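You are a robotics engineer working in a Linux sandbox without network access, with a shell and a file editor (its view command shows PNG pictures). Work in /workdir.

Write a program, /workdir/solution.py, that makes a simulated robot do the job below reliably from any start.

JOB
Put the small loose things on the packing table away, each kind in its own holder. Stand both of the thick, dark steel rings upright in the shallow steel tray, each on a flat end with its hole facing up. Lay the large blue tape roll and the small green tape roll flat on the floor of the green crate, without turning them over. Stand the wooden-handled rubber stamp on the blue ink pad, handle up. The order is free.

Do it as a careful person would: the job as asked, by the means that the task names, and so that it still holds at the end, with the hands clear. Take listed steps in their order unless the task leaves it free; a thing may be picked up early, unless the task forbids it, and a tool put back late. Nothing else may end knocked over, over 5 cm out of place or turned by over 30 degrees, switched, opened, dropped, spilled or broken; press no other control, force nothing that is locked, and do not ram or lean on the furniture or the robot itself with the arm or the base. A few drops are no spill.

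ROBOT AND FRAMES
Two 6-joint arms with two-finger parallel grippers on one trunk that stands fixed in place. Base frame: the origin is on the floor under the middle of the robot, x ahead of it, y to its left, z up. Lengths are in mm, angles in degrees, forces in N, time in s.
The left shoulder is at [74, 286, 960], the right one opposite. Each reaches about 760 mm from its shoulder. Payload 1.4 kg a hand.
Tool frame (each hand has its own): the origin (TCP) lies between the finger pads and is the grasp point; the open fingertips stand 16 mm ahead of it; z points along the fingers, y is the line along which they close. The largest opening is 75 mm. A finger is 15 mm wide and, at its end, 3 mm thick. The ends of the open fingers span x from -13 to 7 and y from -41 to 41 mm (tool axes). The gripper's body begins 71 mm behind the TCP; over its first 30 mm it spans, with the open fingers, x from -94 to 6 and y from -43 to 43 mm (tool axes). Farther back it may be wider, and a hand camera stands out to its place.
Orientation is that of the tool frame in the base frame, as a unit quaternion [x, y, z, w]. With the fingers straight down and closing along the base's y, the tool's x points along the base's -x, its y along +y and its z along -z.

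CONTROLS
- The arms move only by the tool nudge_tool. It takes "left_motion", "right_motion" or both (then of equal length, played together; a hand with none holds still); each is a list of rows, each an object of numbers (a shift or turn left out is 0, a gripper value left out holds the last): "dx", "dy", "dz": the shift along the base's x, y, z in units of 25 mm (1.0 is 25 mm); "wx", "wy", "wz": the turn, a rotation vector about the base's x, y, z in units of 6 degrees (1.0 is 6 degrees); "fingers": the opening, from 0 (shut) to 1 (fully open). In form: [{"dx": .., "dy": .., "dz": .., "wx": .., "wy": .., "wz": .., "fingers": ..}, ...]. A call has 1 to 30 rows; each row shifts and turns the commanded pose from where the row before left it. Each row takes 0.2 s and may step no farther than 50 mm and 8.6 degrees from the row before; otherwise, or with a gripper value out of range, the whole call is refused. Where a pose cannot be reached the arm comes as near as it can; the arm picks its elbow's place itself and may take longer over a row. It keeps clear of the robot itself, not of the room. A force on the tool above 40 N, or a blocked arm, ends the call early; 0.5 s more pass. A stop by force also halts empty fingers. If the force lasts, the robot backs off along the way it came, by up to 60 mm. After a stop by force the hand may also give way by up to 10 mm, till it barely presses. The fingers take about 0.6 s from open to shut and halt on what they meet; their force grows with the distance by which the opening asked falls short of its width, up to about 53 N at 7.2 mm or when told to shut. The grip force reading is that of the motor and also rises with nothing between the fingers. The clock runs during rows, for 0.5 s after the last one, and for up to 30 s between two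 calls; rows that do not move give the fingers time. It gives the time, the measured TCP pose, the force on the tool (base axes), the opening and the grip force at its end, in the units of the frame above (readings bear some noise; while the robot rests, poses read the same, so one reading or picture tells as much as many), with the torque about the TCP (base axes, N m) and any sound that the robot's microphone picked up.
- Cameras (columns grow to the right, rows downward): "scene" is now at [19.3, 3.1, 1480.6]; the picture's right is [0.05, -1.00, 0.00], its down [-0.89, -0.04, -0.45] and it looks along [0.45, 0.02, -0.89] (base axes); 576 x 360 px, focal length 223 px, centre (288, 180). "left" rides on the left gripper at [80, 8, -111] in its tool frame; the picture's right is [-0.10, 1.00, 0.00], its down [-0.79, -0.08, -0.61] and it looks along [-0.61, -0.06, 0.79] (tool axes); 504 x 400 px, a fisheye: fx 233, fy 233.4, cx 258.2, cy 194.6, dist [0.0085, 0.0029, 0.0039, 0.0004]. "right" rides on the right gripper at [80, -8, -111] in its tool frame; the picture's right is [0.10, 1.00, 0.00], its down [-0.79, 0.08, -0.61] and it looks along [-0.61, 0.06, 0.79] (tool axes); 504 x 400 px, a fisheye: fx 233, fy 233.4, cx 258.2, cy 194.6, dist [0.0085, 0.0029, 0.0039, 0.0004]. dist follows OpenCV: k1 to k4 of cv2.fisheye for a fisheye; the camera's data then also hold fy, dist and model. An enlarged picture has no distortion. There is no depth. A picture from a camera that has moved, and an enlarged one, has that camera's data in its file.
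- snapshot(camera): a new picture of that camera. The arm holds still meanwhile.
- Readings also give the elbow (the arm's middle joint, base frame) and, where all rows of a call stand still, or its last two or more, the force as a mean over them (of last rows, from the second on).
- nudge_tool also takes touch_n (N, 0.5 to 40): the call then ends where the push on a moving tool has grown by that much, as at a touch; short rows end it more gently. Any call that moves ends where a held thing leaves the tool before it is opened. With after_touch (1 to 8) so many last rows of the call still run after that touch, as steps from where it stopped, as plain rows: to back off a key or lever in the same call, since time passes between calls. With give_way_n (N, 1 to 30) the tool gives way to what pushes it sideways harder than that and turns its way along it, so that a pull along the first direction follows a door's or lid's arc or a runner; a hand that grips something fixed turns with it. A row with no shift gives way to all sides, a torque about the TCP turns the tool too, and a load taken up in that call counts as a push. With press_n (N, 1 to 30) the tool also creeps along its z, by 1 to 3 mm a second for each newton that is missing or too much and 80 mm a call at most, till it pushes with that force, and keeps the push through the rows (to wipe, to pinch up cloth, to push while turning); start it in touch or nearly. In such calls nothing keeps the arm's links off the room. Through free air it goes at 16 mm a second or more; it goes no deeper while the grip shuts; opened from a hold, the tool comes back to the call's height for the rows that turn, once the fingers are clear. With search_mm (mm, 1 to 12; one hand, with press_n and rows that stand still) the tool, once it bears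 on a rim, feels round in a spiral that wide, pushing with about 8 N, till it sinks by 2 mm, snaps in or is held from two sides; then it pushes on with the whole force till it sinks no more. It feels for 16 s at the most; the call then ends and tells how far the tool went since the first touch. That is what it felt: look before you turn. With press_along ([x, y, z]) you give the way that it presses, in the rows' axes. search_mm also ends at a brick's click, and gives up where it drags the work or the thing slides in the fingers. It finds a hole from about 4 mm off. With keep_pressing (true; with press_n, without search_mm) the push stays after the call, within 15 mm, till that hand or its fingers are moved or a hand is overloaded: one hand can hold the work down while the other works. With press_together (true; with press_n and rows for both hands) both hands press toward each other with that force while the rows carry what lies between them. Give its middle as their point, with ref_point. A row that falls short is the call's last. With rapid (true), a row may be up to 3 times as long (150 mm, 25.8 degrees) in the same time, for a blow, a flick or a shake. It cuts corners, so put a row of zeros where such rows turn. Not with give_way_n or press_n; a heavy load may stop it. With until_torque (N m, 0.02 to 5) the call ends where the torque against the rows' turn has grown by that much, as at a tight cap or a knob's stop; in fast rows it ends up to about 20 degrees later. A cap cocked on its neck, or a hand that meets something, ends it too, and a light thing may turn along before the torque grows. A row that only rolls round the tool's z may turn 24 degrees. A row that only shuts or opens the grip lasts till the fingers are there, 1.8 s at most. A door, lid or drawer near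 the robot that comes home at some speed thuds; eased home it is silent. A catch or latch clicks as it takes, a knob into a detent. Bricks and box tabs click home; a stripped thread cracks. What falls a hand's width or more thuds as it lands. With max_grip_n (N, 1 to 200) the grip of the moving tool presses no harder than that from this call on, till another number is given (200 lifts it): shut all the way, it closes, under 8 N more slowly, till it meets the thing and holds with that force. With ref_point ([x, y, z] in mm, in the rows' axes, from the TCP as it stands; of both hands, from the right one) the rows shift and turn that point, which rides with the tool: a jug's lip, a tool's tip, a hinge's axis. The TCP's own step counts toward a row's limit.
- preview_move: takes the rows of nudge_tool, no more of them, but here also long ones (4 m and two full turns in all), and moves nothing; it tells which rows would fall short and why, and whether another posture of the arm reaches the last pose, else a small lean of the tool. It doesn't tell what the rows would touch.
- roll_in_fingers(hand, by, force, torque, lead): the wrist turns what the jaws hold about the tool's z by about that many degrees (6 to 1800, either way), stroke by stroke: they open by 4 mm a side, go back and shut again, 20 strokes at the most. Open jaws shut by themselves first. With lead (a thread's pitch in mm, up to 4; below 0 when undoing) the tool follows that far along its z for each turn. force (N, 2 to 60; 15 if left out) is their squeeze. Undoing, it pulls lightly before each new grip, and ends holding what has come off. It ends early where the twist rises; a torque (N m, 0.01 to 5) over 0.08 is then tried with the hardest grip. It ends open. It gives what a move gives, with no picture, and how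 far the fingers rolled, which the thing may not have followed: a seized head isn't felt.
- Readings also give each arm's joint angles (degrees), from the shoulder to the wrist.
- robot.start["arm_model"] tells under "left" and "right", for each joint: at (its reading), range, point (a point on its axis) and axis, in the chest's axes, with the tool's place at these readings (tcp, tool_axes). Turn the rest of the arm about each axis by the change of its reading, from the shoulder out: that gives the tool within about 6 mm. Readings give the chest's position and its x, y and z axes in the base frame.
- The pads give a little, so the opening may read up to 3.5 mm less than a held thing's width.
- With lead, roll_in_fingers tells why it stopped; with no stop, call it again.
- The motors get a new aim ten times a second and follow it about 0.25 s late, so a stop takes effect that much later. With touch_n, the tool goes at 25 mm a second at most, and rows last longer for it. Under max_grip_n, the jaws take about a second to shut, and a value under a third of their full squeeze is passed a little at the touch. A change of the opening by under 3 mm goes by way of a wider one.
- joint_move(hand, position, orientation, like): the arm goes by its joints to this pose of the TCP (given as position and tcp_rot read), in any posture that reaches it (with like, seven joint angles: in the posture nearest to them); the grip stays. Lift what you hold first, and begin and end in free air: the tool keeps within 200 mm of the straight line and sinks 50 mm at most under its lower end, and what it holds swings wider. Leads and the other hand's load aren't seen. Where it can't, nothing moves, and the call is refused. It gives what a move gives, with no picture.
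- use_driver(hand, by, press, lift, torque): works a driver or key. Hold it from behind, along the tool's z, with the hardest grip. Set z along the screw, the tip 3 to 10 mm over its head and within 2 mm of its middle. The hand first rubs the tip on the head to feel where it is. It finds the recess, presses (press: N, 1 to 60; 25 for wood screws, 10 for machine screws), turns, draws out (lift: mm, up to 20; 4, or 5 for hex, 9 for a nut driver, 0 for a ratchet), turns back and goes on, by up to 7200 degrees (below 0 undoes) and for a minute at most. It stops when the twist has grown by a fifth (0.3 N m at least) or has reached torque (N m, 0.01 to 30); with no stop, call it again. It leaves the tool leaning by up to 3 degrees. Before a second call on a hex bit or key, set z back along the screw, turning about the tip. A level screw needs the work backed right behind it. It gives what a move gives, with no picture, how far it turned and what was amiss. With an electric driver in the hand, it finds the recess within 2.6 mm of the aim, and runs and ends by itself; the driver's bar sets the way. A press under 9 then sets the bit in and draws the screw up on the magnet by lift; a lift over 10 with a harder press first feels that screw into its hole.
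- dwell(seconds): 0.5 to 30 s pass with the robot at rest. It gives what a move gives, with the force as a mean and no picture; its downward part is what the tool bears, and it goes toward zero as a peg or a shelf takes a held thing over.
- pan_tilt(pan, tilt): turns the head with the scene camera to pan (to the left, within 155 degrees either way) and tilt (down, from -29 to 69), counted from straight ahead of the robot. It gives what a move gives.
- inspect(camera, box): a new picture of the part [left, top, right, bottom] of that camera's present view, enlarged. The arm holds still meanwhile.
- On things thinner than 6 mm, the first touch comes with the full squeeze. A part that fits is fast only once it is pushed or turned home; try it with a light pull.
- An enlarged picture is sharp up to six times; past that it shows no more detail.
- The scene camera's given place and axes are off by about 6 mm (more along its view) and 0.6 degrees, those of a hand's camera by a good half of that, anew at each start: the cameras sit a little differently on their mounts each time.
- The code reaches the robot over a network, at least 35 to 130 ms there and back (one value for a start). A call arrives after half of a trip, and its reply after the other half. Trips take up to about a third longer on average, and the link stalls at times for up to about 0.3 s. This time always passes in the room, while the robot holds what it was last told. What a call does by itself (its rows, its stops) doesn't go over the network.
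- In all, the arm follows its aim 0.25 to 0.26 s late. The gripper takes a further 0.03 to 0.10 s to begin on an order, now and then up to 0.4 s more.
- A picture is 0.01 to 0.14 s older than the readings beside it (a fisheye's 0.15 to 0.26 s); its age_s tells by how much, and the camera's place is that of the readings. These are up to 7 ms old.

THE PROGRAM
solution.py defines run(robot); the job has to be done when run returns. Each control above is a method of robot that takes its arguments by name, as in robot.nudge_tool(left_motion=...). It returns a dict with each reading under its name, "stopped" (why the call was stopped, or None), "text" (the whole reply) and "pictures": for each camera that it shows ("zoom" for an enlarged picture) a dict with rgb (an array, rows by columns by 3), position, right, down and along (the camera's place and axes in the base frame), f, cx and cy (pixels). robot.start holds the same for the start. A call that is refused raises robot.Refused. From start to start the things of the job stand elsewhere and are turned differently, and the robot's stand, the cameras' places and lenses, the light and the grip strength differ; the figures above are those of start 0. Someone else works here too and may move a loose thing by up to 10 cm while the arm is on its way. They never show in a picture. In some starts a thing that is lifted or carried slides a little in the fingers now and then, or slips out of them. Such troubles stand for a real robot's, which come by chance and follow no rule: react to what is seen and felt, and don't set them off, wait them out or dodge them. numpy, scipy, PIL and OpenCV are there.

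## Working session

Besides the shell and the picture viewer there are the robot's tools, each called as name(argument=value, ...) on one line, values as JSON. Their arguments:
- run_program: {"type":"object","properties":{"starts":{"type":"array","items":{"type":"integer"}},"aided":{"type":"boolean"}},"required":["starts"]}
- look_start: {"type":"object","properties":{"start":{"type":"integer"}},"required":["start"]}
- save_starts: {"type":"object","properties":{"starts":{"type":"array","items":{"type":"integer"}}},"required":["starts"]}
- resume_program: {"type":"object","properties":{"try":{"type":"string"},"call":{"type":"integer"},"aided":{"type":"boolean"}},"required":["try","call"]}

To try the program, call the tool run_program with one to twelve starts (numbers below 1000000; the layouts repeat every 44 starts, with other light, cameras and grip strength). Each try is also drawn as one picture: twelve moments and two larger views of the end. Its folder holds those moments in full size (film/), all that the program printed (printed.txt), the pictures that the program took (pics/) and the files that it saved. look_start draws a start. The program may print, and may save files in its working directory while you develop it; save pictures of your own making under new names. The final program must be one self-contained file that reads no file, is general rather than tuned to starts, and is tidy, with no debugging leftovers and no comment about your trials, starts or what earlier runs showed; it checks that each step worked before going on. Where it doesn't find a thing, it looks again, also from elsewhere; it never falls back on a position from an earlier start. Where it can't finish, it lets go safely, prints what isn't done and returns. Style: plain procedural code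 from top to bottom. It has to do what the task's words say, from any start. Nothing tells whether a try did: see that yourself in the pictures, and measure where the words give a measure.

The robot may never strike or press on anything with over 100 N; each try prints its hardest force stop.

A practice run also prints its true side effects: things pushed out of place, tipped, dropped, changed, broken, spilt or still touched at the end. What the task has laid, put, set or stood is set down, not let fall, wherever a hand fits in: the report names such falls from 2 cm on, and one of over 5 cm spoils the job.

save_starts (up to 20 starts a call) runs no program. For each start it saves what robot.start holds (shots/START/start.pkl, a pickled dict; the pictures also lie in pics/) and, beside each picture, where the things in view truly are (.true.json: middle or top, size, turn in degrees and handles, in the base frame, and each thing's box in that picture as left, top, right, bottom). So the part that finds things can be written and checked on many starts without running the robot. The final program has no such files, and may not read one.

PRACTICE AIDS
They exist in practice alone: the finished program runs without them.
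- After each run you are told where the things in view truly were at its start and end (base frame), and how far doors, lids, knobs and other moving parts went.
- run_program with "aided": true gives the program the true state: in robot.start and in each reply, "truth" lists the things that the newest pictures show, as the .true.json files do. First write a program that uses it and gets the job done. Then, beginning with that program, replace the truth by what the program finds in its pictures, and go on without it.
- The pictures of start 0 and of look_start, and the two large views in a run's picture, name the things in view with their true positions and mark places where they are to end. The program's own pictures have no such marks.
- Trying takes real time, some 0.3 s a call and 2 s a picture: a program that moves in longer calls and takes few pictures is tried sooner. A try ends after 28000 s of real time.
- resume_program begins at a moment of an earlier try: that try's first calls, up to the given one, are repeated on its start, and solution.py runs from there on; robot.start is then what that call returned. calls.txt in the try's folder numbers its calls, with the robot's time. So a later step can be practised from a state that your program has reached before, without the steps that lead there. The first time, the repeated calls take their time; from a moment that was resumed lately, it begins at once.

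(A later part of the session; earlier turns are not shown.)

run_program(starts=[0], aided=true)

```text
start 0: the program ran to its end; ended at 16 s after 14 calls; force stops 0; side effects: none; picture: runs/004_start0/film.png
truly, at the start (base frame, mm): steel bush middle [554.0, -372.0, 765.0], turned -2.0 degrees; steel tray top [669.0, -397.0, 753.0], turned 96.0 degrees; steel bush middle [424.0, -326.0, 765.0], turned 70.0 degrees; masking tape middle [428.0, -163.0, 762.0], turned -69.0 degrees; bright green crate top [686.0, -141.0, 759.0], turned 168.0 degrees; insulating tape middle [390.0, -43.0, 759.0], turned 171.0 degrees; rubber stamp middle [386.0, 107.0, 789.0], turned -153.0 degrees; ink pad top [686.0, 196.0, 764.0], turned 65.0 degrees
truly, at the end (base frame, mm): steel bush middle [554.0, -372.0, 765.0], turned -2.0 degrees; steel bush middle [424.0, -326.0, 765.0], turned 70.0 degrees; masking tape middle [428.0, -163.0, 762.0], turned -69.0 degrees; bright green crate top [686.0, -141.0, 759.0], turned 168.0 degrees; insulating tape middle [390.0, -43.0, 759.0], turned 171.0 degrees; rubber stamp middle [386.0, 107.0, 789.0], turned -153.0 degrees; ink pad top [686.0, 196.0, 764.0], turned 65.0 degrees; bright green crate middle [686.0, -141.0, 815.0], turned 168.0 degrees
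he tool's z of: [120.0, -120.0]
chest position: [-0.0, 0.0, 960.1]
chest axes: [[1.0, 0.0, 0.0], [0.0, 1.0, 0.0], [0.0, 0.0, 1.0]]
head pan, tilt: [2.7, 63.3]
right t 6.9 err [ 0.3  1.4 -0.2] [-0.1 -0.2  0.3] None [-64.3, 23.1, 0.0, 72.1, 84.7, 89.9, -4.6] [-2.4, 6.5, -3.7] []
right t 7.8 err [ 0.6 -0.1  1.2] [-0.1  0.1  0.3] None [-64.3, 23.5, 0.0, 71.2, 85.1, 90.1, -4.5] [1.3, -2.4, 1.4] []
right t 8.5 err [-0.5  0.   0.8] [ 0.   0.  -0.3] None [-64.5, 23.6, 0.0, 71.2, 85.2, 90.0, -4.2] [-0.8, 3.4, -2.2] []
9.3 [199.5, -600.1, 1000.8]
10.0 [199.5, -600.1, 1000.8]
10.8 [199.4, -600.1, 1000.8]
t: 12.0
left_position: [200.8, 598.8, 1001.5]
left_tcp_rot: [-0.503, 0.864, 0.0, 0.004]
left_contact_force: [-1.6, -4.3, -2.1]
left_moment: [0.04, 0.01, 0.04]
left_opening: 74.9
left_gripper_force: 0.1
left_joint angles: [-64.3, 23.0, 0.0, 71.8, 84.8, 89.8, -3.9]
left_elbow: [112.9, 410.8, 1202.8]
right_position: [199.4, -600.2, 1000.8]
right_tcp_rot: [0.502, 0.865, 0.0, 0.0]
right_contact_force: [-0.5, 3.0, -0.6]
right_moment: [-0.01, 0.02, 0.04]
right_opening: 74.9
right_gripper_force: 0.1
right_joint angles: [-64.5, 23.6, 0.0, 71.2, 85.2, 90.0, -4.2]
right_elbow: [114.1, -413.9, 1201.9]
chest position: [-0.0, 0.0, 960.1]
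chest axes: [[1.0, 0.0, 0.0], [0.0, 1.0, 0.0], [0.0, 0.0, 1.0]]
head pan, tilt: [-0.1, 53.9] []
taken dict_keys(['stopped', 'text', 'taken', 'truth', 'pictures'])
2.57 times; it has an f, cx and cy of its own {'position': array([  30.6,   -0.1, 1492.2]), 'right': array([-0., -1.,  0.]), 'down': array([-0.8,  0. , -0.6]), 'along': array([ 0.6, -0. , -0.8]), 'f': 573.5, 'cx': 282.9, 'cy': 180.0, 'age_s': 0.022, 'rgb': (360, 576, 3)}
3.60 times; it has an f, cx and cy of its own {'position': array([  30.6,   -0.1, 1492.2]), 'right': array([-0., -1.,  0.]), 'down': array([-0.8,  0. , -0.6]), 'along': array([ 0.6, -0. , -0.8]), 'f': 803.0, 'cx': 136.8, 'cy': 108.0, 'age_s': 0.029, 'rgb': (360, 576, 3)}
right t 15.7 err [-1.8 -0.5 -1.9] [0.2 0.1 0. ] None [17.5, 12.4, 0.0, 86.7, 81.0, 89.8, 17.6] [-4.0, -1.7, -3.5] []
0.71 times; it has an f, cx and cy of its own {'position': array([ 247.8, -207.6, 1108.6]), 'right': array([-0.1,  1. ,  0. ]), 'down': array([0.8, 0.1, 0.6]), 'along': array([ 0.6,  0.1, -0.8]), 'f': 164.6, 'cx': 352.7, 'cy': 151.0, 'age_s': 0.175, 'rgb': (504, 504, 3)}
right hand would fall short: row 1 (row 1: joint 4 at its end (1 is at the shoulder); short by 421.0 mm and 0.0 degrees; no clear posture reaches the last pose from here)
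```

```bash
cd /workdir/runs/004_start0; ls -R . | head -50; head -30 printed.txt; cat calls.txt
```

```text
.:
calls.txt
film
film.png
pics
printed.txt
solution.py

./film:
00_0s.png
01_0s.png
02_7s.png
03_7s.png
04_7s.png
05_12s.png
06_12s.png
07_12s.png
08_12s.png
09_12s.png
10_16s.png
11_16s.png

./pics:
000_left.json
000_left.png
000_right.json
000_right.png
000_scene.json
000_scene.png
011_scene.json
011_scene.png
012_zoom.json
012_zoom.png
013_zoom.json
013_zoom.png
015_zoom.json
015_zoom.png
left t 4.3 err [ 0.6 -1.8  1.4] [ 0.2 -0.3  0.4] None [-64.3, 23.0, 0.0, 71.9, 84.8, 89.8, -4.0] [-2.8, -9.0, -5.1] []
t: 4.3
left_position: [200.6, 598.2, 1001.4]
left_tcp_rot: [-0.503, 0.864, 0.0, 0.003]
left_contact_force: [-2.8, -9.0, -5.1]
left_moment: [0.08, -0.02, 0.1]
left_opening: 74.9
left_gripper_force: 0.1
left_joint angles: [-64.3, 23.0, 0.0, 71.9, 84.8, 89.8, -4.0]
left_elbow: [112.9, 410.8, 1202.8]
right_position: [255.2, -594.6, 936.9]
right_tcp_rot: [0.002, 1.0, -0.007, -0.001]
right_contact_force: [0.1, 0.1, 1.1]
right_moment: [-0.02, -0.02, 0.01]
right_opening: 74.9
right_gripper_force: 0.1
right_joint angles: [-50.7, 23.7, 0.0, 85.6, 70.1, 90.5, -50.4]
right_elbow: [140.1, -398.1, 1201.9]
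left joints allow a turn about the tool's z of: [120.0, -120.0]
chest position: [-0.0, 0.0, 960.1]
chest axes: [[1.0, 0.0, 0.0], [0.0, 1.0, 0.0], [0.0, 0.0, 1.0]]
head pan, tilt: [2.7, 63.3]
right t 6.9 err [ 0.3  1.4 -0.2] [-0.1 -0.2  0.3] None [-64.3, 23.1, 0.0, 72.1, 84.7, 89.9, -4.6] [-2.4, 6.5, -3.7] []
right t 7.8 err [ 0.6 -0.1  1.2] [-0.1  0.1  0.3] None [-64.3, 23.5, 0.0, 71.2, 85.1, 90.1, -4.5] [1.3, -2.4, 1.4] []
right t 8.5 err [-0.5  0.   0.8] [ 0.   0.  -0.3] None [-64.5, 23.6, 0.0, 71.2, 85.2, 90.0, -4.2] [-0.8, 3.4, -2.2] []
9.3 [199.5, -600.1, 1000.8]
10.0 [199.5, -600.1, 1000.8]
10.8 [199.4, -600.1, 1000.8]
t: 12.0
left_position: [200.8, 598.8, 1001.5]
1 4.3 s nudge_tool
2 6.9 s nudge_tool
3 7.8 s nudge_tool
4 8.5 s nudge_tool
5 9.3 s nudge_tool
6 10.0 s nudge_tool
7 10.8 s nudge_tool
8 12.0 s pan_tilt
9 12.0 s snapshot
10 12.1 s inspect
11 12.1 s inspect
12 15.7 s nudge_tool
13 15.7 s inspect
14 15.8 s preview_move
```

View /workdir/runs/004_start0/film.png

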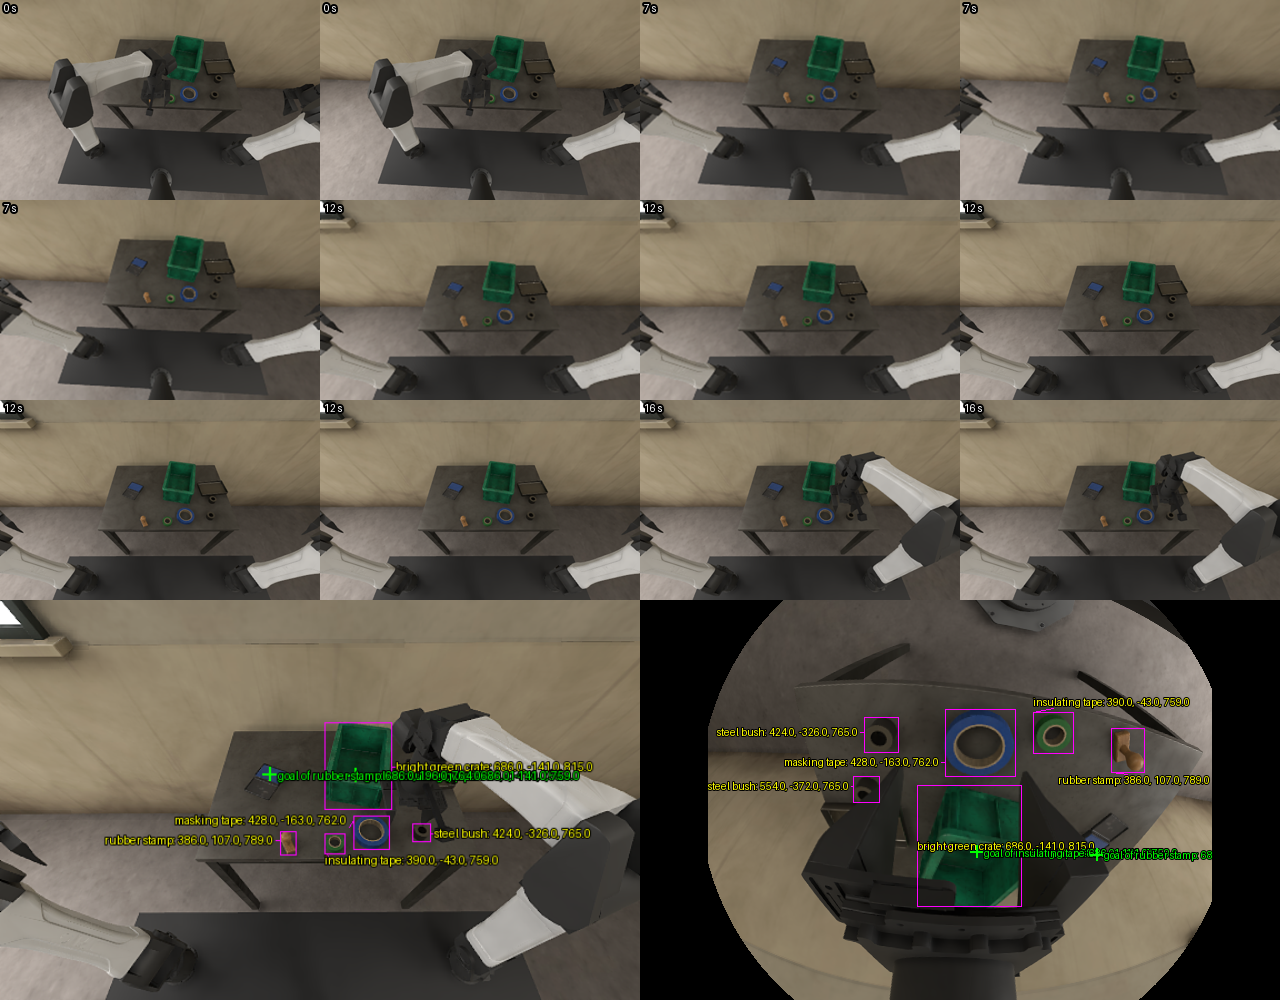

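View /workdir/runs/004_start0/pics/012_zoom.png

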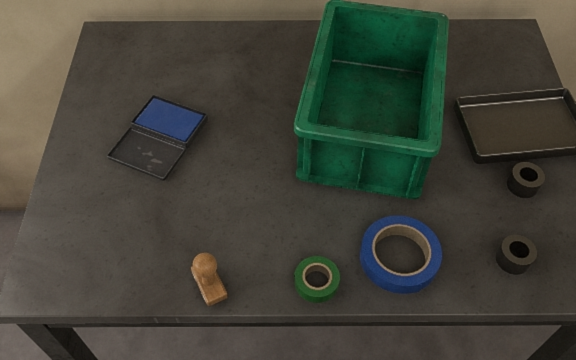

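View /workdir/runs/004_start0/pics/013_zoom.png

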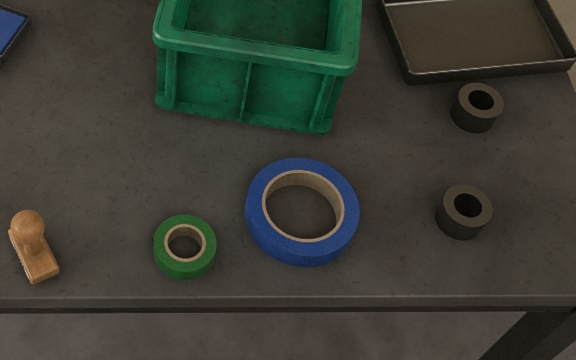

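View /workdir/runs/004_start0/pics/015_zoom.png

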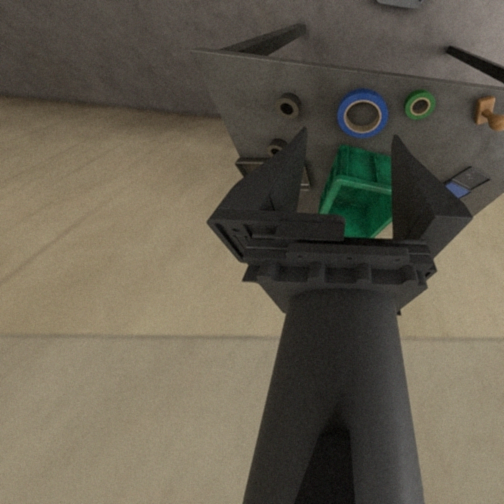

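```bash
cd /workdir; cat > base.py <<'E'
import numpy as np, pickle
from scipy.spatial.transform import Rotation as Rot
np.set_printoptions(precision=1,suppress=True)
def down(yaw=0,tilt=0):
    return Rot.from_euler('z',yaw,degrees=True).as_matrix()@Rot.from_euler('y',-tilt,degrees=True).as_matrix()@np.diag([-1.,1,-1])
S={}
def pose(h,r=None):
    r=r or S['r']
    return np.array(r[h+'_position']),Rot.from_quat(r[h+'_tcp_rot']).as_matrix()
def rows(h,p,R,step=30):
    p0,R0=pose(h)
    d=np.array(p)-p0;w=np.degrees(Rot.from_matrix(R@R0.T).as_rotvec())
    n=int(max(1,np.ceil(np.linalg.norm(d)/step),np.ceil(np.linalg.norm(w)/6)))
    return [dict(zip(['dx','dy','dz','wx','wy','wz'],map(float,np.r_[d/25/n,w/6/n])))]*n
def go(robot,h,p,R,**k):
    r=robot.nudge_tool(**{h+'_motion':rows(h,p,R)},**k);S['r']=r
    pp,RR=pose(h)
    print(h,'t',r['t'],'err',pp-p,np.degrees(Rot.from_matrix(RR@R.T).as_rotvec()),r['stopped'],r[h+'_joint angles'],r[h+'_contact_force'],list(r['pictures']))
    return r
E
cp base.py solution.py; cat >> solution.py <<'E'
def shot(robot,h,tag):
    p,R=pose(h)
    c=robot.snapshot(camera='scene')['pictures']['scene']
    d=p+R@np.array([-20,0,-100])-c['position'];z=d@c['along']
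    u=c['cx']+c['f']*d@c['right']/z;v=c['cy']+c['f']*d@c['down']/z
    w=c['f']*170/z
    r=robot.inspect(camera='scene',box=[int(max(0,u-1.6*w)),int(max(0,v-w)),int(min(576,u+1.6*w)),int(min(360,v+w))])
    pickle.dump((r['pictures']['zoom'],p,R,S['r']),open(tag+'.pkl','wb'))
def run(robot):
    S['r']=robot.start
    go(robot,'left',[200,600,1000],down(60))
    S['r']=robot.pan_tilt(pan=0,tilt=45)
    al=np.array([.707,0,-.707]);z=np.array([0,1.,0])
    go(robot,'right',[330,-200,1100],down(0))
    for tag,y in [('side',al),('front',np.cross(al,z)),('side2',-al),('back',-np.cross(al,z))]:
        R=np.array([np.cross(y,z),y,z]).T
        try:
            r=robot.joint_move(hand='right',position=[400,100,1130],orientation=list(map(float,Rot.from_matrix(R).as_quat())));S['r']=r
            print(tag,r['right_joint angles'],r['right_position'])
            shot(robot,'right',tag)
            S['r']=robot.nudge_tool(right_motion=[{'fingers':0}]);print(S['r']['right_opening'],S['r']['right_gripper_force'])
            shot(robot,'right',tag+'_c')
            robot.snapshot(camera='right')
            S['r']=robot.nudge_tool(right_motion=[{'fingers':1}])
        except robot.Refused as e: print(tag,e)
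E
```

```text
(no output)
```

run_program(starts=[0], aided=true)

```text
start 0: the program ran to its end; ended at 17 s after 21 calls; force stops 0; side effects: none; picture: runs/005_start0/film.png
truly, at the start (base frame, mm): steel bush middle [554.0, -372.0, 765.0], turned -2.0 degrees; steel tray top [669.0, -397.0, 753.0], turned 96.0 degrees; steel bush middle [424.0, -326.0, 765.0], turned 70.0 degrees; masking tape middle [428.0, -163.0, 762.0], turned -69.0 degrees; bright green crate top [686.0, -141.0, 759.0], turned 168.0 degrees; insulating tape middle [390.0, -43.0, 759.0], turned 171.0 degrees; rubber stamp middle [386.0, 107.0, 789.0], turned -153.0 degrees; ink pad top [686.0, 196.0, 764.0], turned 65.0 degrees
truly, at the end (base frame, mm): steel bush middle [554.0, -372.0, 765.0], turned -2.0 degrees; steel tray top [669.0, -397.0, 753.0], turned 96.0 degrees; steel bush middle [424.0, -326.0, 765.0], turned 70.0 degrees; masking tape middle [428.0, -163.0, 762.0], turned -69.0 degrees; insulating tape middle [390.0, -43.0, 759.0], turned 171.0 degrees; rubber stamp middle [386.0, 107.0, 789.0], turned -153.0 degrees; ink pad top [686.0, 196.0, 764.0], turned 65.0 degrees
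left t 4.4 err [ 0.7 -1.9  1.2] [ 0.3 -0.3  0.3] None [-64.3, 22.7, 0.0, 72.3, 84.5, 89.9, -4.1] [-2.2, -7.3, -4.4] []
right t 8.2 err [ -29.1 -157.5  -69.9] [0.1 0.6 0.2] None [-11.4, 5.5, 0.0, 87.5, 87.6, 90.0, -11.6] [0.1, 0.1, -1.3] []
side it found no way there; nothing moved
front it found no way there; nothing moved
side2 [32.3, 20.7, 0.0, 92.4, -24.4, 32.6, 45.1] [398.5, 100.3, 1137.7]
0.0 40.5
back [37.0, 11.1, 0.0, 106.2, -27.3, 36.8, -44.6] [402.3, 101.0, 1128.1]
0.0 36.2
```

```bash
cd /workdir; cat > view_grip.py <<'E'
import pickle,numpy as np,cv2,sys
d=sys.argv[1]
ims=[]
for tag in sys.argv[2:]:
    c,p,R,r=pickle.load(open(f'{d}/{tag}.pkl','rb'))
    im=(255*(c['rgb']/255.)**0.55).astype(np.uint8)
    im=cv2.resize(im,None,fx=1.6,fy=1.6,interpolation=cv2.INTER_CUBIC)
    def pr(x):
        q=p+R@np.array(x,float)-c['position'];z=q@c['along']
        return (int(1.6*(c['cx']+c['f']*q@c['right']/z)),int(1.6*(c['cy']+c['f']*q@c['down']/z)))
    for z in range(-250,51,50):
        for x in range(-100,101,50):
            P=[x,0,z] if 'side' in tag else [-44,x,z]
            cv2.circle(im,pr(P),2,(255,0,0) if (x or z) else (0,255,0),-1)
    cv2.circle(im,pr([80,-8,-111]),3,(255,255,0),-1)
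    ims.append(im)
g=np.vstack([np.hstack(ims[i:i+2]) for i in range(0,len(ims),2)])
cv2.imwrite('tmp/g.png',g[...,::-1])
E
python3 view_grip.py runs/005_start0 side2 side2_c back back_c
```

```text
(no output)
```

View /workdir/tmp/g.png

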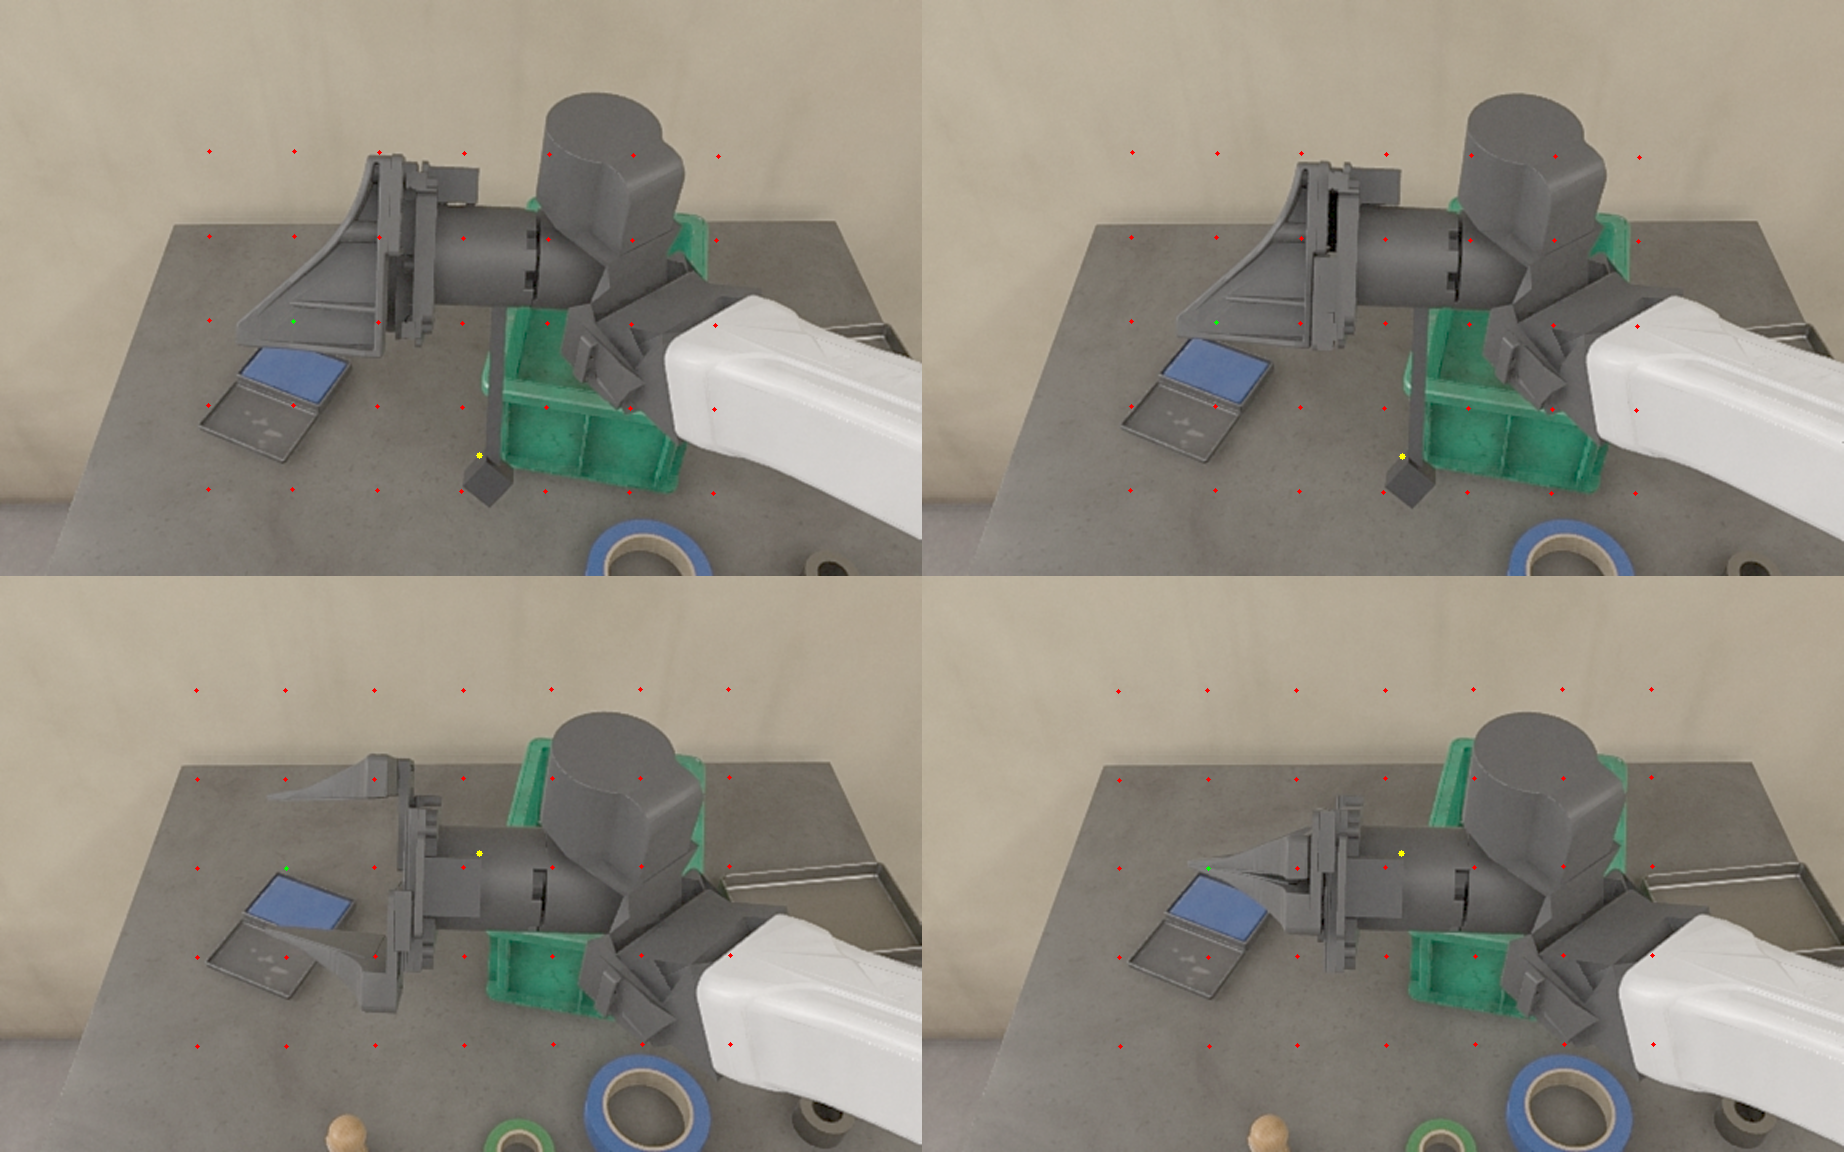

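```bash
cd /workdir; cat > base.py <<'E'
import numpy as np, pickle
from scipy.spatial.transform import Rotation as Rot
np.set_printoptions(precision=1,suppress=True,linewidth=200)
def down(yaw=0,tilt=0):
    return Rot.from_euler('z',yaw,degrees=True).as_matrix()@Rot.from_euler('y',-tilt,degrees=True).as_matrix()@np.diag([-1.,1,-1])
def rz(a): return Rot.from_euler('z',a,degrees=True).as_matrix()
def ry(a): return Rot.from_euler('y',a,degrees=True).as_matrix()
def rx(a): return Rot.from_euler('x',a,degrees=True).as_matrix()
SG={'left':1,'right':-1}
IDX=[0,1,3,4,5,6]
def fk(h,q):
    s=SG[h]
    R=rz(-s*q[0]);p=np.array([60,300*s,960.])+R@[20,0,0]
    R=R@ry(q[1]);p=p+R@[0,0,264]
    R=R@ry(q[2]-90);p=p+R@[245,0,60]
    R=R@ry(q[3]-90);p=p+R@[0,0,-74]
    R=R@rx(s*(q[4]-90))@rz(s*q[5])
    return p+R@[-44,0,-166.3],R@np.diag([-1.,1,-1])
def ik(h,p,R):
    s=SG[h]
    w=np.array(p)-R@[44,0,166.3]-[60,300*s,960.]
    a=np.degrees(np.arctan2(w[1],w[0]))
    M=rz(-a)@R@np.diag([-1.,1,-1])
    pit,yw,rl=Rot.from_matrix(M).as_euler('YXZ',degrees=True)
    v=rz(-a)@w-ry(pit)@[0,0,-74]-[20,0,0]
    L=np.hypot(v[0],v[2]);l2=np.hypot(245,60)
    c=(L*L-264**2-l2*l2)/(2*264*l2)
    if abs(c)>1:return None
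    e=np.arccos(c)
    q1=np.degrees(np.arctan2(v[0],v[2])-np.arctan2(l2*np.sin(e),264+l2*np.cos(e)))
    q2=np.degrees(e)+np.degrees(np.arctan2(60,245))
    q=np.array([-s*a,q1,q2,pit-q1-(q2-90)+90,90+s*yw,s*rl])
    if (q<[-148,-88,2,-88,2,-118]).any() or (q>[173,118,175,88,178,118]).any(): return None
    return q
S={}
def pose(h,r=None):
    r=r or S['r']
    return np.array(r[h+'_position']),Rot.from_quat(r[h+'_tcp_rot']).as_matrix()
def mkrow(p0,R0,p,R):
    return dict(zip(['dx','dy','dz','wx','wy','wz'],map(float,np.r_[(p-p0)/25,np.degrees(Rot.from_matrix(R@R0.T).as_rotvec())/6])))
def rows(h,p,R,step=30):
    p0,R0=pose(h)
    d=np.array(p)-p0;w=np.degrees(Rot.from_matrix(R@R0.T).as_rotvec())
    n=int(max(1,np.ceil(np.linalg.norm(d)/step),np.ceil(np.linalg.norm(w)/6)))
    return [dict(zip(['dx','dy','dz','wx','wy','wz'],map(float,np.r_[d/25/n,w/6/n])))]*n
def rep(h,p,R,r):
    pp,RR=pose(h)
    print(h,'t',r['t'],'err',pp-p,np.degrees(Rot.from_matrix(RR@R.T).as_rotvec()),r['stopped'],r[h+'_joint angles'],r[h+'_contact_force'])
def go(robot,h,p,R,step=30,**k):
    r=robot.nudge_tool(**{h+'_motion':rows(h,p,R,step)},**k);S['r']=r
    rep(h,p,R,r)
    return r
def goj(robot,h,p,R):
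    q1=ik(h,p,R)
    if q1 is None: print('unreachable',p);return None
    q0=np.array(S['r'][h+'_joint angles'])[IDX]
    for n in range(1,90):
        P=[fk(h,q0+(q1-q0)*i/n) for i in range(n+1)];P[0]=pose(h)
        rw=[mkrow(*P[i],*P[i+1]) for i in range(n)]
        if all(np.linalg.norm([r['dx'],r['dy'],r['dz']])<1.6 and np.linalg.norm([r['wx'],r['wy'],r['wz']])<1.3 for r in rw):break
    for i in range(0,n,28):
        r=robot.nudge_tool(**{h+'_motion':rw[i:i+28]+[{}]});S['r']=r
    rep(h,p,R,r)
    return r
E
python3 -c "
from base import *
for s in range(3):
  d=pickle.load(open(f'shots/{s}/start.pkl','rb'))
  for h in SG:
    q=np.array(d[h+'_joint angles'])[IDX]
    p,R=fk(h,q);p2,R2=pose(h,d);print(p-p2,np.degrees(Rot.from_matrix(R@R2.T).as_rotvec()),ik(h,p2,R2)-q)
print(fk('right',[32.3, 20.7, 92.4, -24.4, 32.6, 45.1]))
"

```

```text
[-0.4  0.2 -0.3] [-0.1  0.   0. ] [ 0.   0.1 -0.2  0.1  0.1 -0. ]
[0.3 0.  0.3] [-0.1 -0.1  0. ] [-0.   0.1 -0.1  0.1  0.   0. ]
[-0.2  0.1  0. ] [0.  0.1 0. ] [ 0.  -0.   0.  -0.1  0.  -0. ]
[0.5 0.2 0.2] [0.  0.  0.1] [-0.  -0.1  0.2 -0.1  0.   0. ]
[-0.3  0.3 -0.2] [ 0.1 -0.  -0.1] [-0.1  0.  -0.1 -0.  -0.1  0. ]
[0.1 0.4 0.1] [0. 0. 0.] [-0.1 -0.   0.1 -0.   0.  -0. ]
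(array([ 399. ,   99.9, 1138.1]), array([[-0.7, -0.7,  0. ],
       [ 0. , -0. ,  1. ],
       [-0.7,  0.7,  0. ]]))
```

```bash
cd /workdir; cp base.py solution.py; cat >> solution.py <<'E'
LOG=[]
def log(tag,r,cam):
    LOG.append(dict(tag=tag,pic=r['pictures'][cam],read={k:v for k,v in S['r'].items() if k not in('pictures','text','truth')},truth=r.get('truth')))
def zoom(robot,tag,p,w):
    c=S['head'];d=np.array(p)-c['position'];z=d@c['along']
    u=c['cx']+c['f']*d@c['right']/z;v=c['cy']+c['f']*d@c['down']/z
    w=c['f']*w/z
    log(tag,robot.inspect(camera='scene',box=[int(max(0,u-1.6*w)),int(max(0,v-w)),int(min(576,u+1.6*w)),int(min(360,v+w))]),'zoom')
def park(robot,h): goj(robot,h,np.array([180,600*SG[h],1000]),down(68*SG[h],10))
def run(robot):
    S['r']=robot.start
    for h in SG: park(robot,h)
    S['r']=robot.pan_tilt(pan=0,tilt=54)
    r=robot.snapshot(camera='scene');log('head',r,'scene');S['head']=r['pictures']['scene']
    tr=r['truth'];tr=tr['things'] if isinstance(tr,dict) else tr
    T={}
    for t in tr: T.setdefault(t['name'],[]).append(np.array(t.get('top',t.get('centre'))))
    zoom(robot,'L',[550,230,760],290);zoom(robot,'R',[550,-230,760],290)
    for n in T: zoom(robot,n,T[n][0]+[0,0,30*('crate' in n)],170 if 'crate' in n else 100)
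    rng=np.random.default_rng(0)
    for h,names in [('right',['steel bush','masking tape','insulating tape']),('left',['masking tape','insulating tape','rubber stamp'])]:
        for n in names:
            c=T[n][0]
            a=np.degrees(np.arctan2(c[1]-300*SG[h],c[0]-60))
            for dz,yaw,tilt in [(170,0,10),(140,50,0),(140,-50,0),(150,0,35)]:
                if goj(robot,h,np.r_[c[:2],760+dz],down(a+yaw,tilt)):
                    log(h,robot.snapshot(camera=h),h)
        park(robot,h)
    pickle.dump(LOG,open('log.pkl','wb'))
E
```

```text
(no output)
```

run_program(starts=[0,14,11], aided=true)

```text
start 0: the program ran to its end; ended at 62 s after 48 calls; force stops 0; side effects: none; picture: runs/006_start0/film.png
truly, at the start (base frame, mm): steel bush middle [554.0, -372.0, 765.0], turned -2.0 degrees; steel tray top [669.0, -397.0, 753.0], turned 96.0 degrees; steel bush middle [424.0, -326.0, 765.0], turned 70.0 degrees; masking tape middle [428.0, -163.0, 762.0], turned -69.0 degrees; bright green crate top [686.0, -141.0, 759.0], turned 168.0 degrees; insulating tape middle [390.0, -43.0, 759.0], turned 171.0 degrees; rubber stamp middle [386.0, 107.0, 789.0], turned -153.0 degrees; ink pad top [686.0, 196.0, 764.0], turned 65.0 degrees
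truly, at the end (base frame, mm): steel bush middle [554.0, -372.0, 765.0], turned -2.0 degrees; steel tray top [669.0, -397.0, 753.0], turned 96.0 degrees; steel bush middle [424.0, -326.0, 765.0], turned 70.0 degrees; masking tape middle [428.0, -163.0, 762.0], turned -69.0 degrees; bright green crate top [686.0, -141.0, 759.0], turned 168.0 degrees; insulating tape middle [390.0, -43.0, 759.0], turned 171.0 degrees; rubber stamp middle [386.0, 107.0, 789.0], turned -153.0 degrees; ink pad top [686.0, 196.0, 764.0], turned 65.0 degrees
None [-67.9, 12.0, 0.0, 86.6, 72.0, 90.2, 0.6] [0.4, -1.3, -2.7]
right t 7.0 err [ 1.  -0.6 -3.6] [0.3 0.3 0.7] None [-68.0, 12.1, 0.0, 86.5, 71.6, 90.1, -0.6] [0.6, 0.9, -1.9]
unreachable [ 554. -372.  930.]
unreachable [ 554. -372.  900.]
unreachable [ 554. -372.  900.]
right t 12.2 err [-4.5  2.6  5.6] [ 0.5  0.3 -0.2] None [-8.2, 28.9, 0.0, 87.0, 29.5, 89.7, 0.5] [-5.6, 0.7, -1.0]
right t 14.4 err [ 2.5 -2.9 -7.1] [ 0.1 -0.   0.1] None [19.8, 28.2, 0.0, 81.3, 60.5, 89.8, -0.5] [-1.2, -0.4, -1.9]
right t 16.7 err [ 2.1 -0.2  8.2] [ 0.8 -1.  -0.5] None [24.7, 34.2, 0.0, 76.2, 68.4, 89.7, -45.2] [-4.6, -2.0, -0.9]
right t 20.1 err [-0.5  1.5  0.1] [ 0.4 -0.1  0.7] None [15.9, 35.1, 0.0, 76.9, 67.8, 89.5, 44.8] [-1.5, 0.7, 0.3]
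right t 22.5 err [-0.3  0.7 -4.7] [ 0.2  1.  -0.9] None [20.4, 8.6, 0.0, 116.6, 20.7, 89.9, 0.9] [3.8, 1.0, -0.1]
right t 24.1 err [-1.7  1.   2.3] [ 0.5 -0.9  0.7] None [38.3, 32.7, 0.0, 72.3, 64.0, 90.2, -0.4] [-2.8, -2.0, -1.3]
right t 26.3 err [ 1.9 -2.3  1.9] [-0.2 -0.2 -0.5] None [41.9, 41.8, 0.0, 65.3, 72.8, 90.2, -45.5] [-3.7, -4.7, 0.0]
right t 29.8 err [-1.5  1.1 -6.7] [0.1 0.6 1. ] None [33.8, 42.5, 0.0, 66.1, 71.9, 89.6, 44.9] [2.6, 1.9, 0.4]
right t 32.2 err [ 1.4 -0.7  1.6] [ 0.5  0.5 -0.5] None [37.4, 13.1, 0.0, 110.0, 22.1, 89.4, 0.5] [0.1, 0.0, -0.6]
right t 37.1 err [-1.2  1.9  4.1] [-0.7 -0.3  0.2] None [-68.2, 10.6, 0.0, 86.6, 72.1, 90.0, -0.4] [-2.3, 6.8, -4.2]
unreachable [ 428. -163.  930.]
unreachable [ 428. -163.  900.]
unreachable [ 428. -163.  900.]
left t 45.2 err [-1.4  2.8  6.7] [-0.4 -0.3 -0.5] None [51.3, 53.9, 0.0, 44.8, 45.8, 89.5, -0.5] [-3.0, 4.5, -1.2]
left t 46.8 err [ 1.1 -1.4 -7.3] [ 0.5  0.4 -0.3] None [46.1, 54.8, 0.0, 36.5, 79.4, 89.9, -0.3] [-3.8, 2.3, -1.9]
unreachable [390. -43. 900.]
unreachable [390. -43. 900.]
left t 48.4 err [-0.1 -1.4 -0.4] [-0.   0.3  0.3] None [46.2, 25.3, 0.0, 93.8, 26.2, 90.1, 0.4] [6.8, -6.1, 0.5]
left t 50.0 err [-2.7  2.3 -2. ] [ 0.2 -0.   0.3] None [30.6, 23.8, 0.0, 86.6, 59.7, 90.2, 0.2] [-2.6, 1.9, -3.1]
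left t 52.2 err [ 1.6 -1.6  6.8] [ 0.  -0.9 -0.7] None [26.2, 31.5, 0.0, 80.8, 66.9, 90.5, 44.9] [-0.3, -1.3, -0.3]
left t 55.7 err [ 1.5 -0.3  3.8] [-0.1 -0.8  1.2] None [35.4, 31.7, 0.0, 81.4, 66.3, 90.4, -44.0] [0.0, 0.9, 1.6]
left t 58.1 err [-1.  -0.4 -7.3] [ 0.3  0.7 -1.2] None [30.6, 5.8, 0.0, 120.5, 19.5, 89.2, -1.0] [0.9, 0.0, -0.2]
left t 62.3 err [ 2.4 -0.9  2.4] [ 0.8 -0.1  0.3] None [-67.7, 11.0, 0.0, 86.4, 71.7, 90.3, 0.6] [-1.4, -3.4, -2.0]

start 14: the program ran to its end; ended at 44 s after 33 calls; force stops 0; side effects: none; picture: runs/006_start14/film.png
truly, at the start (base frame, mm): steel bush middle [463.0, -341.0, 765.0], turned -127.0 degrees; steel tray top [707.0, -376.0, 753.0], turned 107.0 degrees; steel bush middle [457.0, -224.0, 765.0], turned 125.0 degrees; masking tape middle [488.0, -76.0, 762.0], turned -161.0 degrees; bright green crate top [777.0, -107.0, 759.0], turned -178.0 degrees; insulating tape middle [558.0, 131.0, 759.0], turned -76.0 degrees; rubber stamp middle [549.0, 312.0, 789.0], turned 170.0 degrees; ink pad top [764.0, 200.0, 764.0], turned -40.0 degrees
truly, at the end (base frame, mm): steel bush middle [463.0, -341.0, 765.0], turned -127.0 degrees; steel tray top [707.0, -376.0, 753.0], turned 107.0 degrees; steel bush middle [457.0, -224.0, 765.0], turned 125.0 degrees; masking tape middle [488.0, -76.0, 762.0], turned -161.0 degrees; bright green crate top [777.0, -107.0, 759.0], turned -178.0 degrees; insulating tape middle [558.0, 131.0, 759.0], turned -76.0 degrees; rubber stamp middle [549.0, 312.0, 789.0], turned 170.0 degrees; ink pad top [764.0, 200.0, 764.0], turned -40.0 degrees
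left t 3.8 err [-4.6 -1.5 -2.4] [-0.8  0.6  0.3] None [-68.7, 11.9, 0.0, 86.6, 72.5, 90.3, -0.4] [-0.4, -2.9, -1.8]
right t 6.4 err [ 1.3 -2.2 -1.9] [0.  0.2 0.6] None [-68.0, 12.3, 0.0, 85.9, 71.9, 90.0, -0.6] [0.9, -1.2, 0.0]
right t 12.0 err [-3.8  2.9  2.8] [ 0.4 -0.2 -0.5] None [-5.6, 29.5, 0.0, 77.1, 63.2, 89.8, 0.7] [-8.1, 0.3, -1.7]
right t 14.3 err [ 1.4 -1.4  1.9] [-0.1 -0.4 -0.7] None [-1.6, 38.3, 0.0, 71.2, 70.1, 90.0, -45.1] [-6.2, -0.2, -0.6]
right t 17.9 err [ 2.   2.9 -0.1] [ 0.2 -0.4  1.2] None [-9.8, 38.6, 0.0, 71.1, 70.0, 89.8, 44.8] [0.6, -0.5, 0.1]
right t 20.4 err [-1.1 -2.6 -5.6] [ 0.4  1.  -1. ] None [-6.2, 11.2, 0.0, 113.7, 21.2, 90.1, 0.7] [4.9, -1.8, 0.4]
right t 22.9 err [3.3 0.  5.5] [ 0.5 -1.   0.3] None [27.4, 57.5, 0.0, 28.3, 83.1, 90.0, -0.4] [-7.6, -4.3, -3.7]
unreachable [488. -76. 900.]
unreachable [488. -76. 900.]
right t 24.6 err [-0.9 -0.6 -8.1] [-0.8  1.   0.2] None [27.6, 27.6, 0.0, 91.7, 27.0, 90.0, -0.3] [9.4, 4.1, 0.7]
unreachable [558. 131. 930.]
unreachable [558. 131. 900.]
unreachable [558. 131. 900.]
unreachable [558. 131. 910.]
right t 29.8 err [-2.6  1.9  1.1] [ 0.  -0.1  0. ] None [-68.5, 11.2, 0.0, 86.6, 72.3, 89.8, -0.5] [0.6, -3.8, 0.9]
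unreachable [488. -76. 930.]
unreachable [488. -76. 900.]
unreachable [488. -76. 900.]
left t 36.3 err [2.  2.4 6.5] [-0.8 -0.2  0. ] None [40.8, 46.9, 0.0, 57.5, 39.8, 89.3, -0.1] [-3.9, 3.5, -0.6]
unreachable [558. 131. 930.]
unreachable [558. 131. 900.]
unreachable [558. 131. 900.]
left t 38.4 err [ -0.3  -1.  -12.2] [ 0.5  1.1 -0.6] None [18.8, 37.6, 0.0, 77.0, 31.6, 89.8, -0.5] [8.7, -2.9, 0.6]
unreachable [549. 312. 930.]
unreachable [549. 312. 900.]
unreachable [549. 312. 900.]
left t 40.3 err [ 1.2 -0.6  3.7] [ 0.3 -0.2  0. ] None [-1.2, 27.6, 0.0, 89.5, 27.7, 90.4, 0.0] [5.5, -0.6, 0.8]
left t 44.3 err [ 1.5 -0.8 -1.4] [0.  0.2 0.3] None [-67.8, 11.6, 0.0, 86.6, 71.7, 90.3, 0.5] [0.9, 0.0, -2.0]

start 11: the program ran to its end; ended at 78 s after 58 calls; force stops 0; side effects: none; picture: runs/006_start11/film.png
truly, at the start (base frame, mm): steel bush middle [330.0, -207.0, 765.0], turned -78.0 degrees; steel tray top [639.0, -218.0, 753.0], turned -145.0 degrees; steel bush middle [435.0, -100.0, 765.0], turned 76.0 degrees; masking tape middle [348.0, 20.0, 762.0], turned -11.0 degrees; bright green crate top [616.0, 71.0, 759.0], turned 174.0 degrees; insulating tape middle [364.0, 152.0, 759.0], turned -16.0 degrees; rubber stamp middle [391.0, 243.0, 789.0], turned 67.0 degrees; ink pad top [562.0, 332.0, 764.0], turned 176.0 degrees; bright green crate middle [616.0, 71.0, 815.0], turned 174.0 degrees; ink pad middle [559.0, 296.0, 758.0], turned 176.0 degrees; steel tray middle [639.0, -218.0, 762.0], turned -145.0 degrees
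truly, at the end (base frame, mm): steel bush middle [330.0, -207.0, 765.0], turned -78.0 degrees; steel tray top [639.0, -218.0, 753.0], turned -145.0 degrees; steel bush middle [435.0, -100.0, 765.0], turned 76.0 degrees; masking tape middle [348.0, 20.0, 762.0], turned -11.0 degrees; bright green crate top [616.0, 71.0, 759.0], turned 174.0 degrees; insulating tape middle [364.0, 152.0, 759.0], turned -16.0 degrees; rubber stamp middle [391.0, 243.0, 789.0], turned 67.0 degrees; ink pad top [562.0, 332.0, 764.0], turned 176.0 degrees
, -0.6]
right t 18.6 err [-1.   0.1  0.3] [0.  0.  1.1] None [13.0, 12.1, 0.0, 109.6, 58.3, 90.0, 42.9] [-1.7, 1.3, -0.1]
right t 21.1 err [ 2.2 -1.6  1.1] [ 0.3  0.6 -1. ] None [18.4, -15.8, 0.0, 138.1, 23.2, 89.9, 0.6] [4.7, 2.3, 2.0]
right t 23.3 err [-2.7  3.1  1. ] [ 0.8 -0.2  0.5] None [48.4, 36.6, 0.0, 66.4, 66.3, 89.6, -0.1] [-2.9, -5.0, -1.4]
right t 25.6 err [ 2.4 -2.3 -0.1] [ 0.3 -0.4 -0.5] None [51.8, 44.7, 0.0, 60.6, 74.2, 90.1, -45.8] [-2.0, -2.0, 0.3]
right t 29.0 err [-1.8  1.1 -1.6] [0.3 0.3 1.3] None [44.0, 45.6, 0.0, 59.5, 74.9, 89.5, 44.7] [2.6, 2.5, 0.8]
right t 31.5 err [ 3.1 -0.7 -3.5] [-0.6  0.9 -1.1] None [47.7, 16.7, 0.0, 106.3, 23.0, 90.2, 0.8] [3.4, 3.0, 0.8]
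unreachable [364. 152. 930.]
unreachable [364. 152. 900.]
unreachable [364. 152. 900.]
right t 33.2 err [-2.4  0.8  7.5] [ 1.6 -0.7 -0. ] None [56.2, 38.8, 0.0, 71.7, 32.9, 89.8, 0.3] [-4.1, -5.0, -1.2]
right t 41.1 err [ 3.3 -1.7 -5.9] [0.9 0.5 1. ] None [-67.6, 13.3, 0.0, 85.6, 72.2, 90.1, -0.6] [3.5, -4.8, 1.6]
left t 45.9 err [-0.9 -0.2  5.5] [-0.5 -0.1 -0.2] None [44.1, 29.2, 0.0, 76.9, 63.4, 89.6, -0.2] [-0.5, 0.8, 0.3]
left t 48.1 err [-0.2 -2.1  2.5] [-0.3 -0.2 -0.6] None [39.9, 37.4, 0.0, 72.5, 69.7, 89.9, 45.0] [-2.4, 1.1, -1.3]
left t 51.8 err [ 2.6  4.1 -7.5] [ 0.6 -0.   0.9] None [48.1, 38.0, 0.0, 73.9, 68.6, 90.4, -45.2] [-1.6, 1.6, -0.9]
left t 54.3 err [-0.6 -2.6  0.8] [ 1.  -0.3 -0.5] None [44.9, 10.1, 0.0, 113.7, 21.8, 90.9, -0.3] [4.1, -4.7, 1.6]
left t 56.2 err [0.1 0.  3.3] [-0.4 -1.1 -0.3] None [26.0, 14.3, 0.0, 98.1, 56.4, 90.1, -0.2] [-2.7, 0.4, -0.9]
left t 58.5 err [-1.1  0.8  0.6] [-0.2 -0.2  0.1] None [20.6, 22.6, 0.0, 95.6, 61.6, 89.8, 44.7] [-7.3, 1.3, -1.7]
left t 62.0 err [ 1.9  0.8 -1. ] [ 0.3 -0.2  0.8] None [31.0, 23.5, 0.0, 94.7, 61.7, 90.4, -44.0] [1.1, 0.3, 0.4]
left t 64.4 err [-1.4 -1.5 -2. ] [ 0.7  0.3 -0.8] None [26.5, -3.6, 0.0, 128.9, 20.3, 90.4, -0.4] [2.2, -2.3, 0.1]
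left t 66.1 err [-1.8 -2.3  3.9] [-0.4 -0.8 -0.2] None [10.1, 13.7, 0.0, 98.7, 56.6, 89.8, 0.2] [-4.3, 1.3, -0.9]
left t 68.4 err [-0.4  2.1 -0.4] [-0.2  0.2  0.3] None [4.0, 22.6, 0.0, 95.8, 61.7, 89.8, 44.5] [-3.8, 0.5, -1.2]
left t 71.9 err [ 1.7  1.5 -1.8] [ 0.2 -0.1  0.9] None [14.8, 23.1, 0.0, 95.5, 61.4, 90.2, -44.0] [-2.2, 1.5, 0.2]
left t 74.3 err [ 1.1 -1.5 -1.4] [ 0.7  0.5 -1. ] None [10.1, -3.7, 0.0, 128.8, 20.6, 90.1, -0.9] [3.0, -2.4, -0.3]
left t 77.6 err [ 0.2 -0.5  0.3] [ 0.8 -0.2  0.5] None [-68.0, 10.9, 0.0, 87.0, 71.2, 90.2, 0.3] [0.8, 0.8, 0.6]
```

```bash
cd /workdir; cat > sheet.py <<'E'
import pickle,numpy as np,cv2,sys
L=pickle.load(open(sys.argv[1],'rb'))
ids=eval(sys.argv[2]);nc=int(sys.argv[3])
ims=[]
for i in ids:
    im=(255*(L[i]['pic']['rgb']/255.)**0.7).astype(np.uint8).copy()
    cv2.putText(im,f"{i} {L[i]['tag']}",(5,15),0,0.5,(255,255,0));ims.append(im)
while len(ims)%nc: ims.append(ims[0]*0)
cv2.imwrite('tmp/g.png',np.vstack([np.hstack(ims[i:i+nc]) for i in range(0,len(ims),nc)])[...,::-1])
E
python3 sheet.py runs/006_start11/log.pkl "range(1,10)" 3; cp tmp/g.png tmp/g1.png; python3 sheet.py runs/006_start11/log.pkl "range(10,22)" 4
```

```text
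(no output)
```

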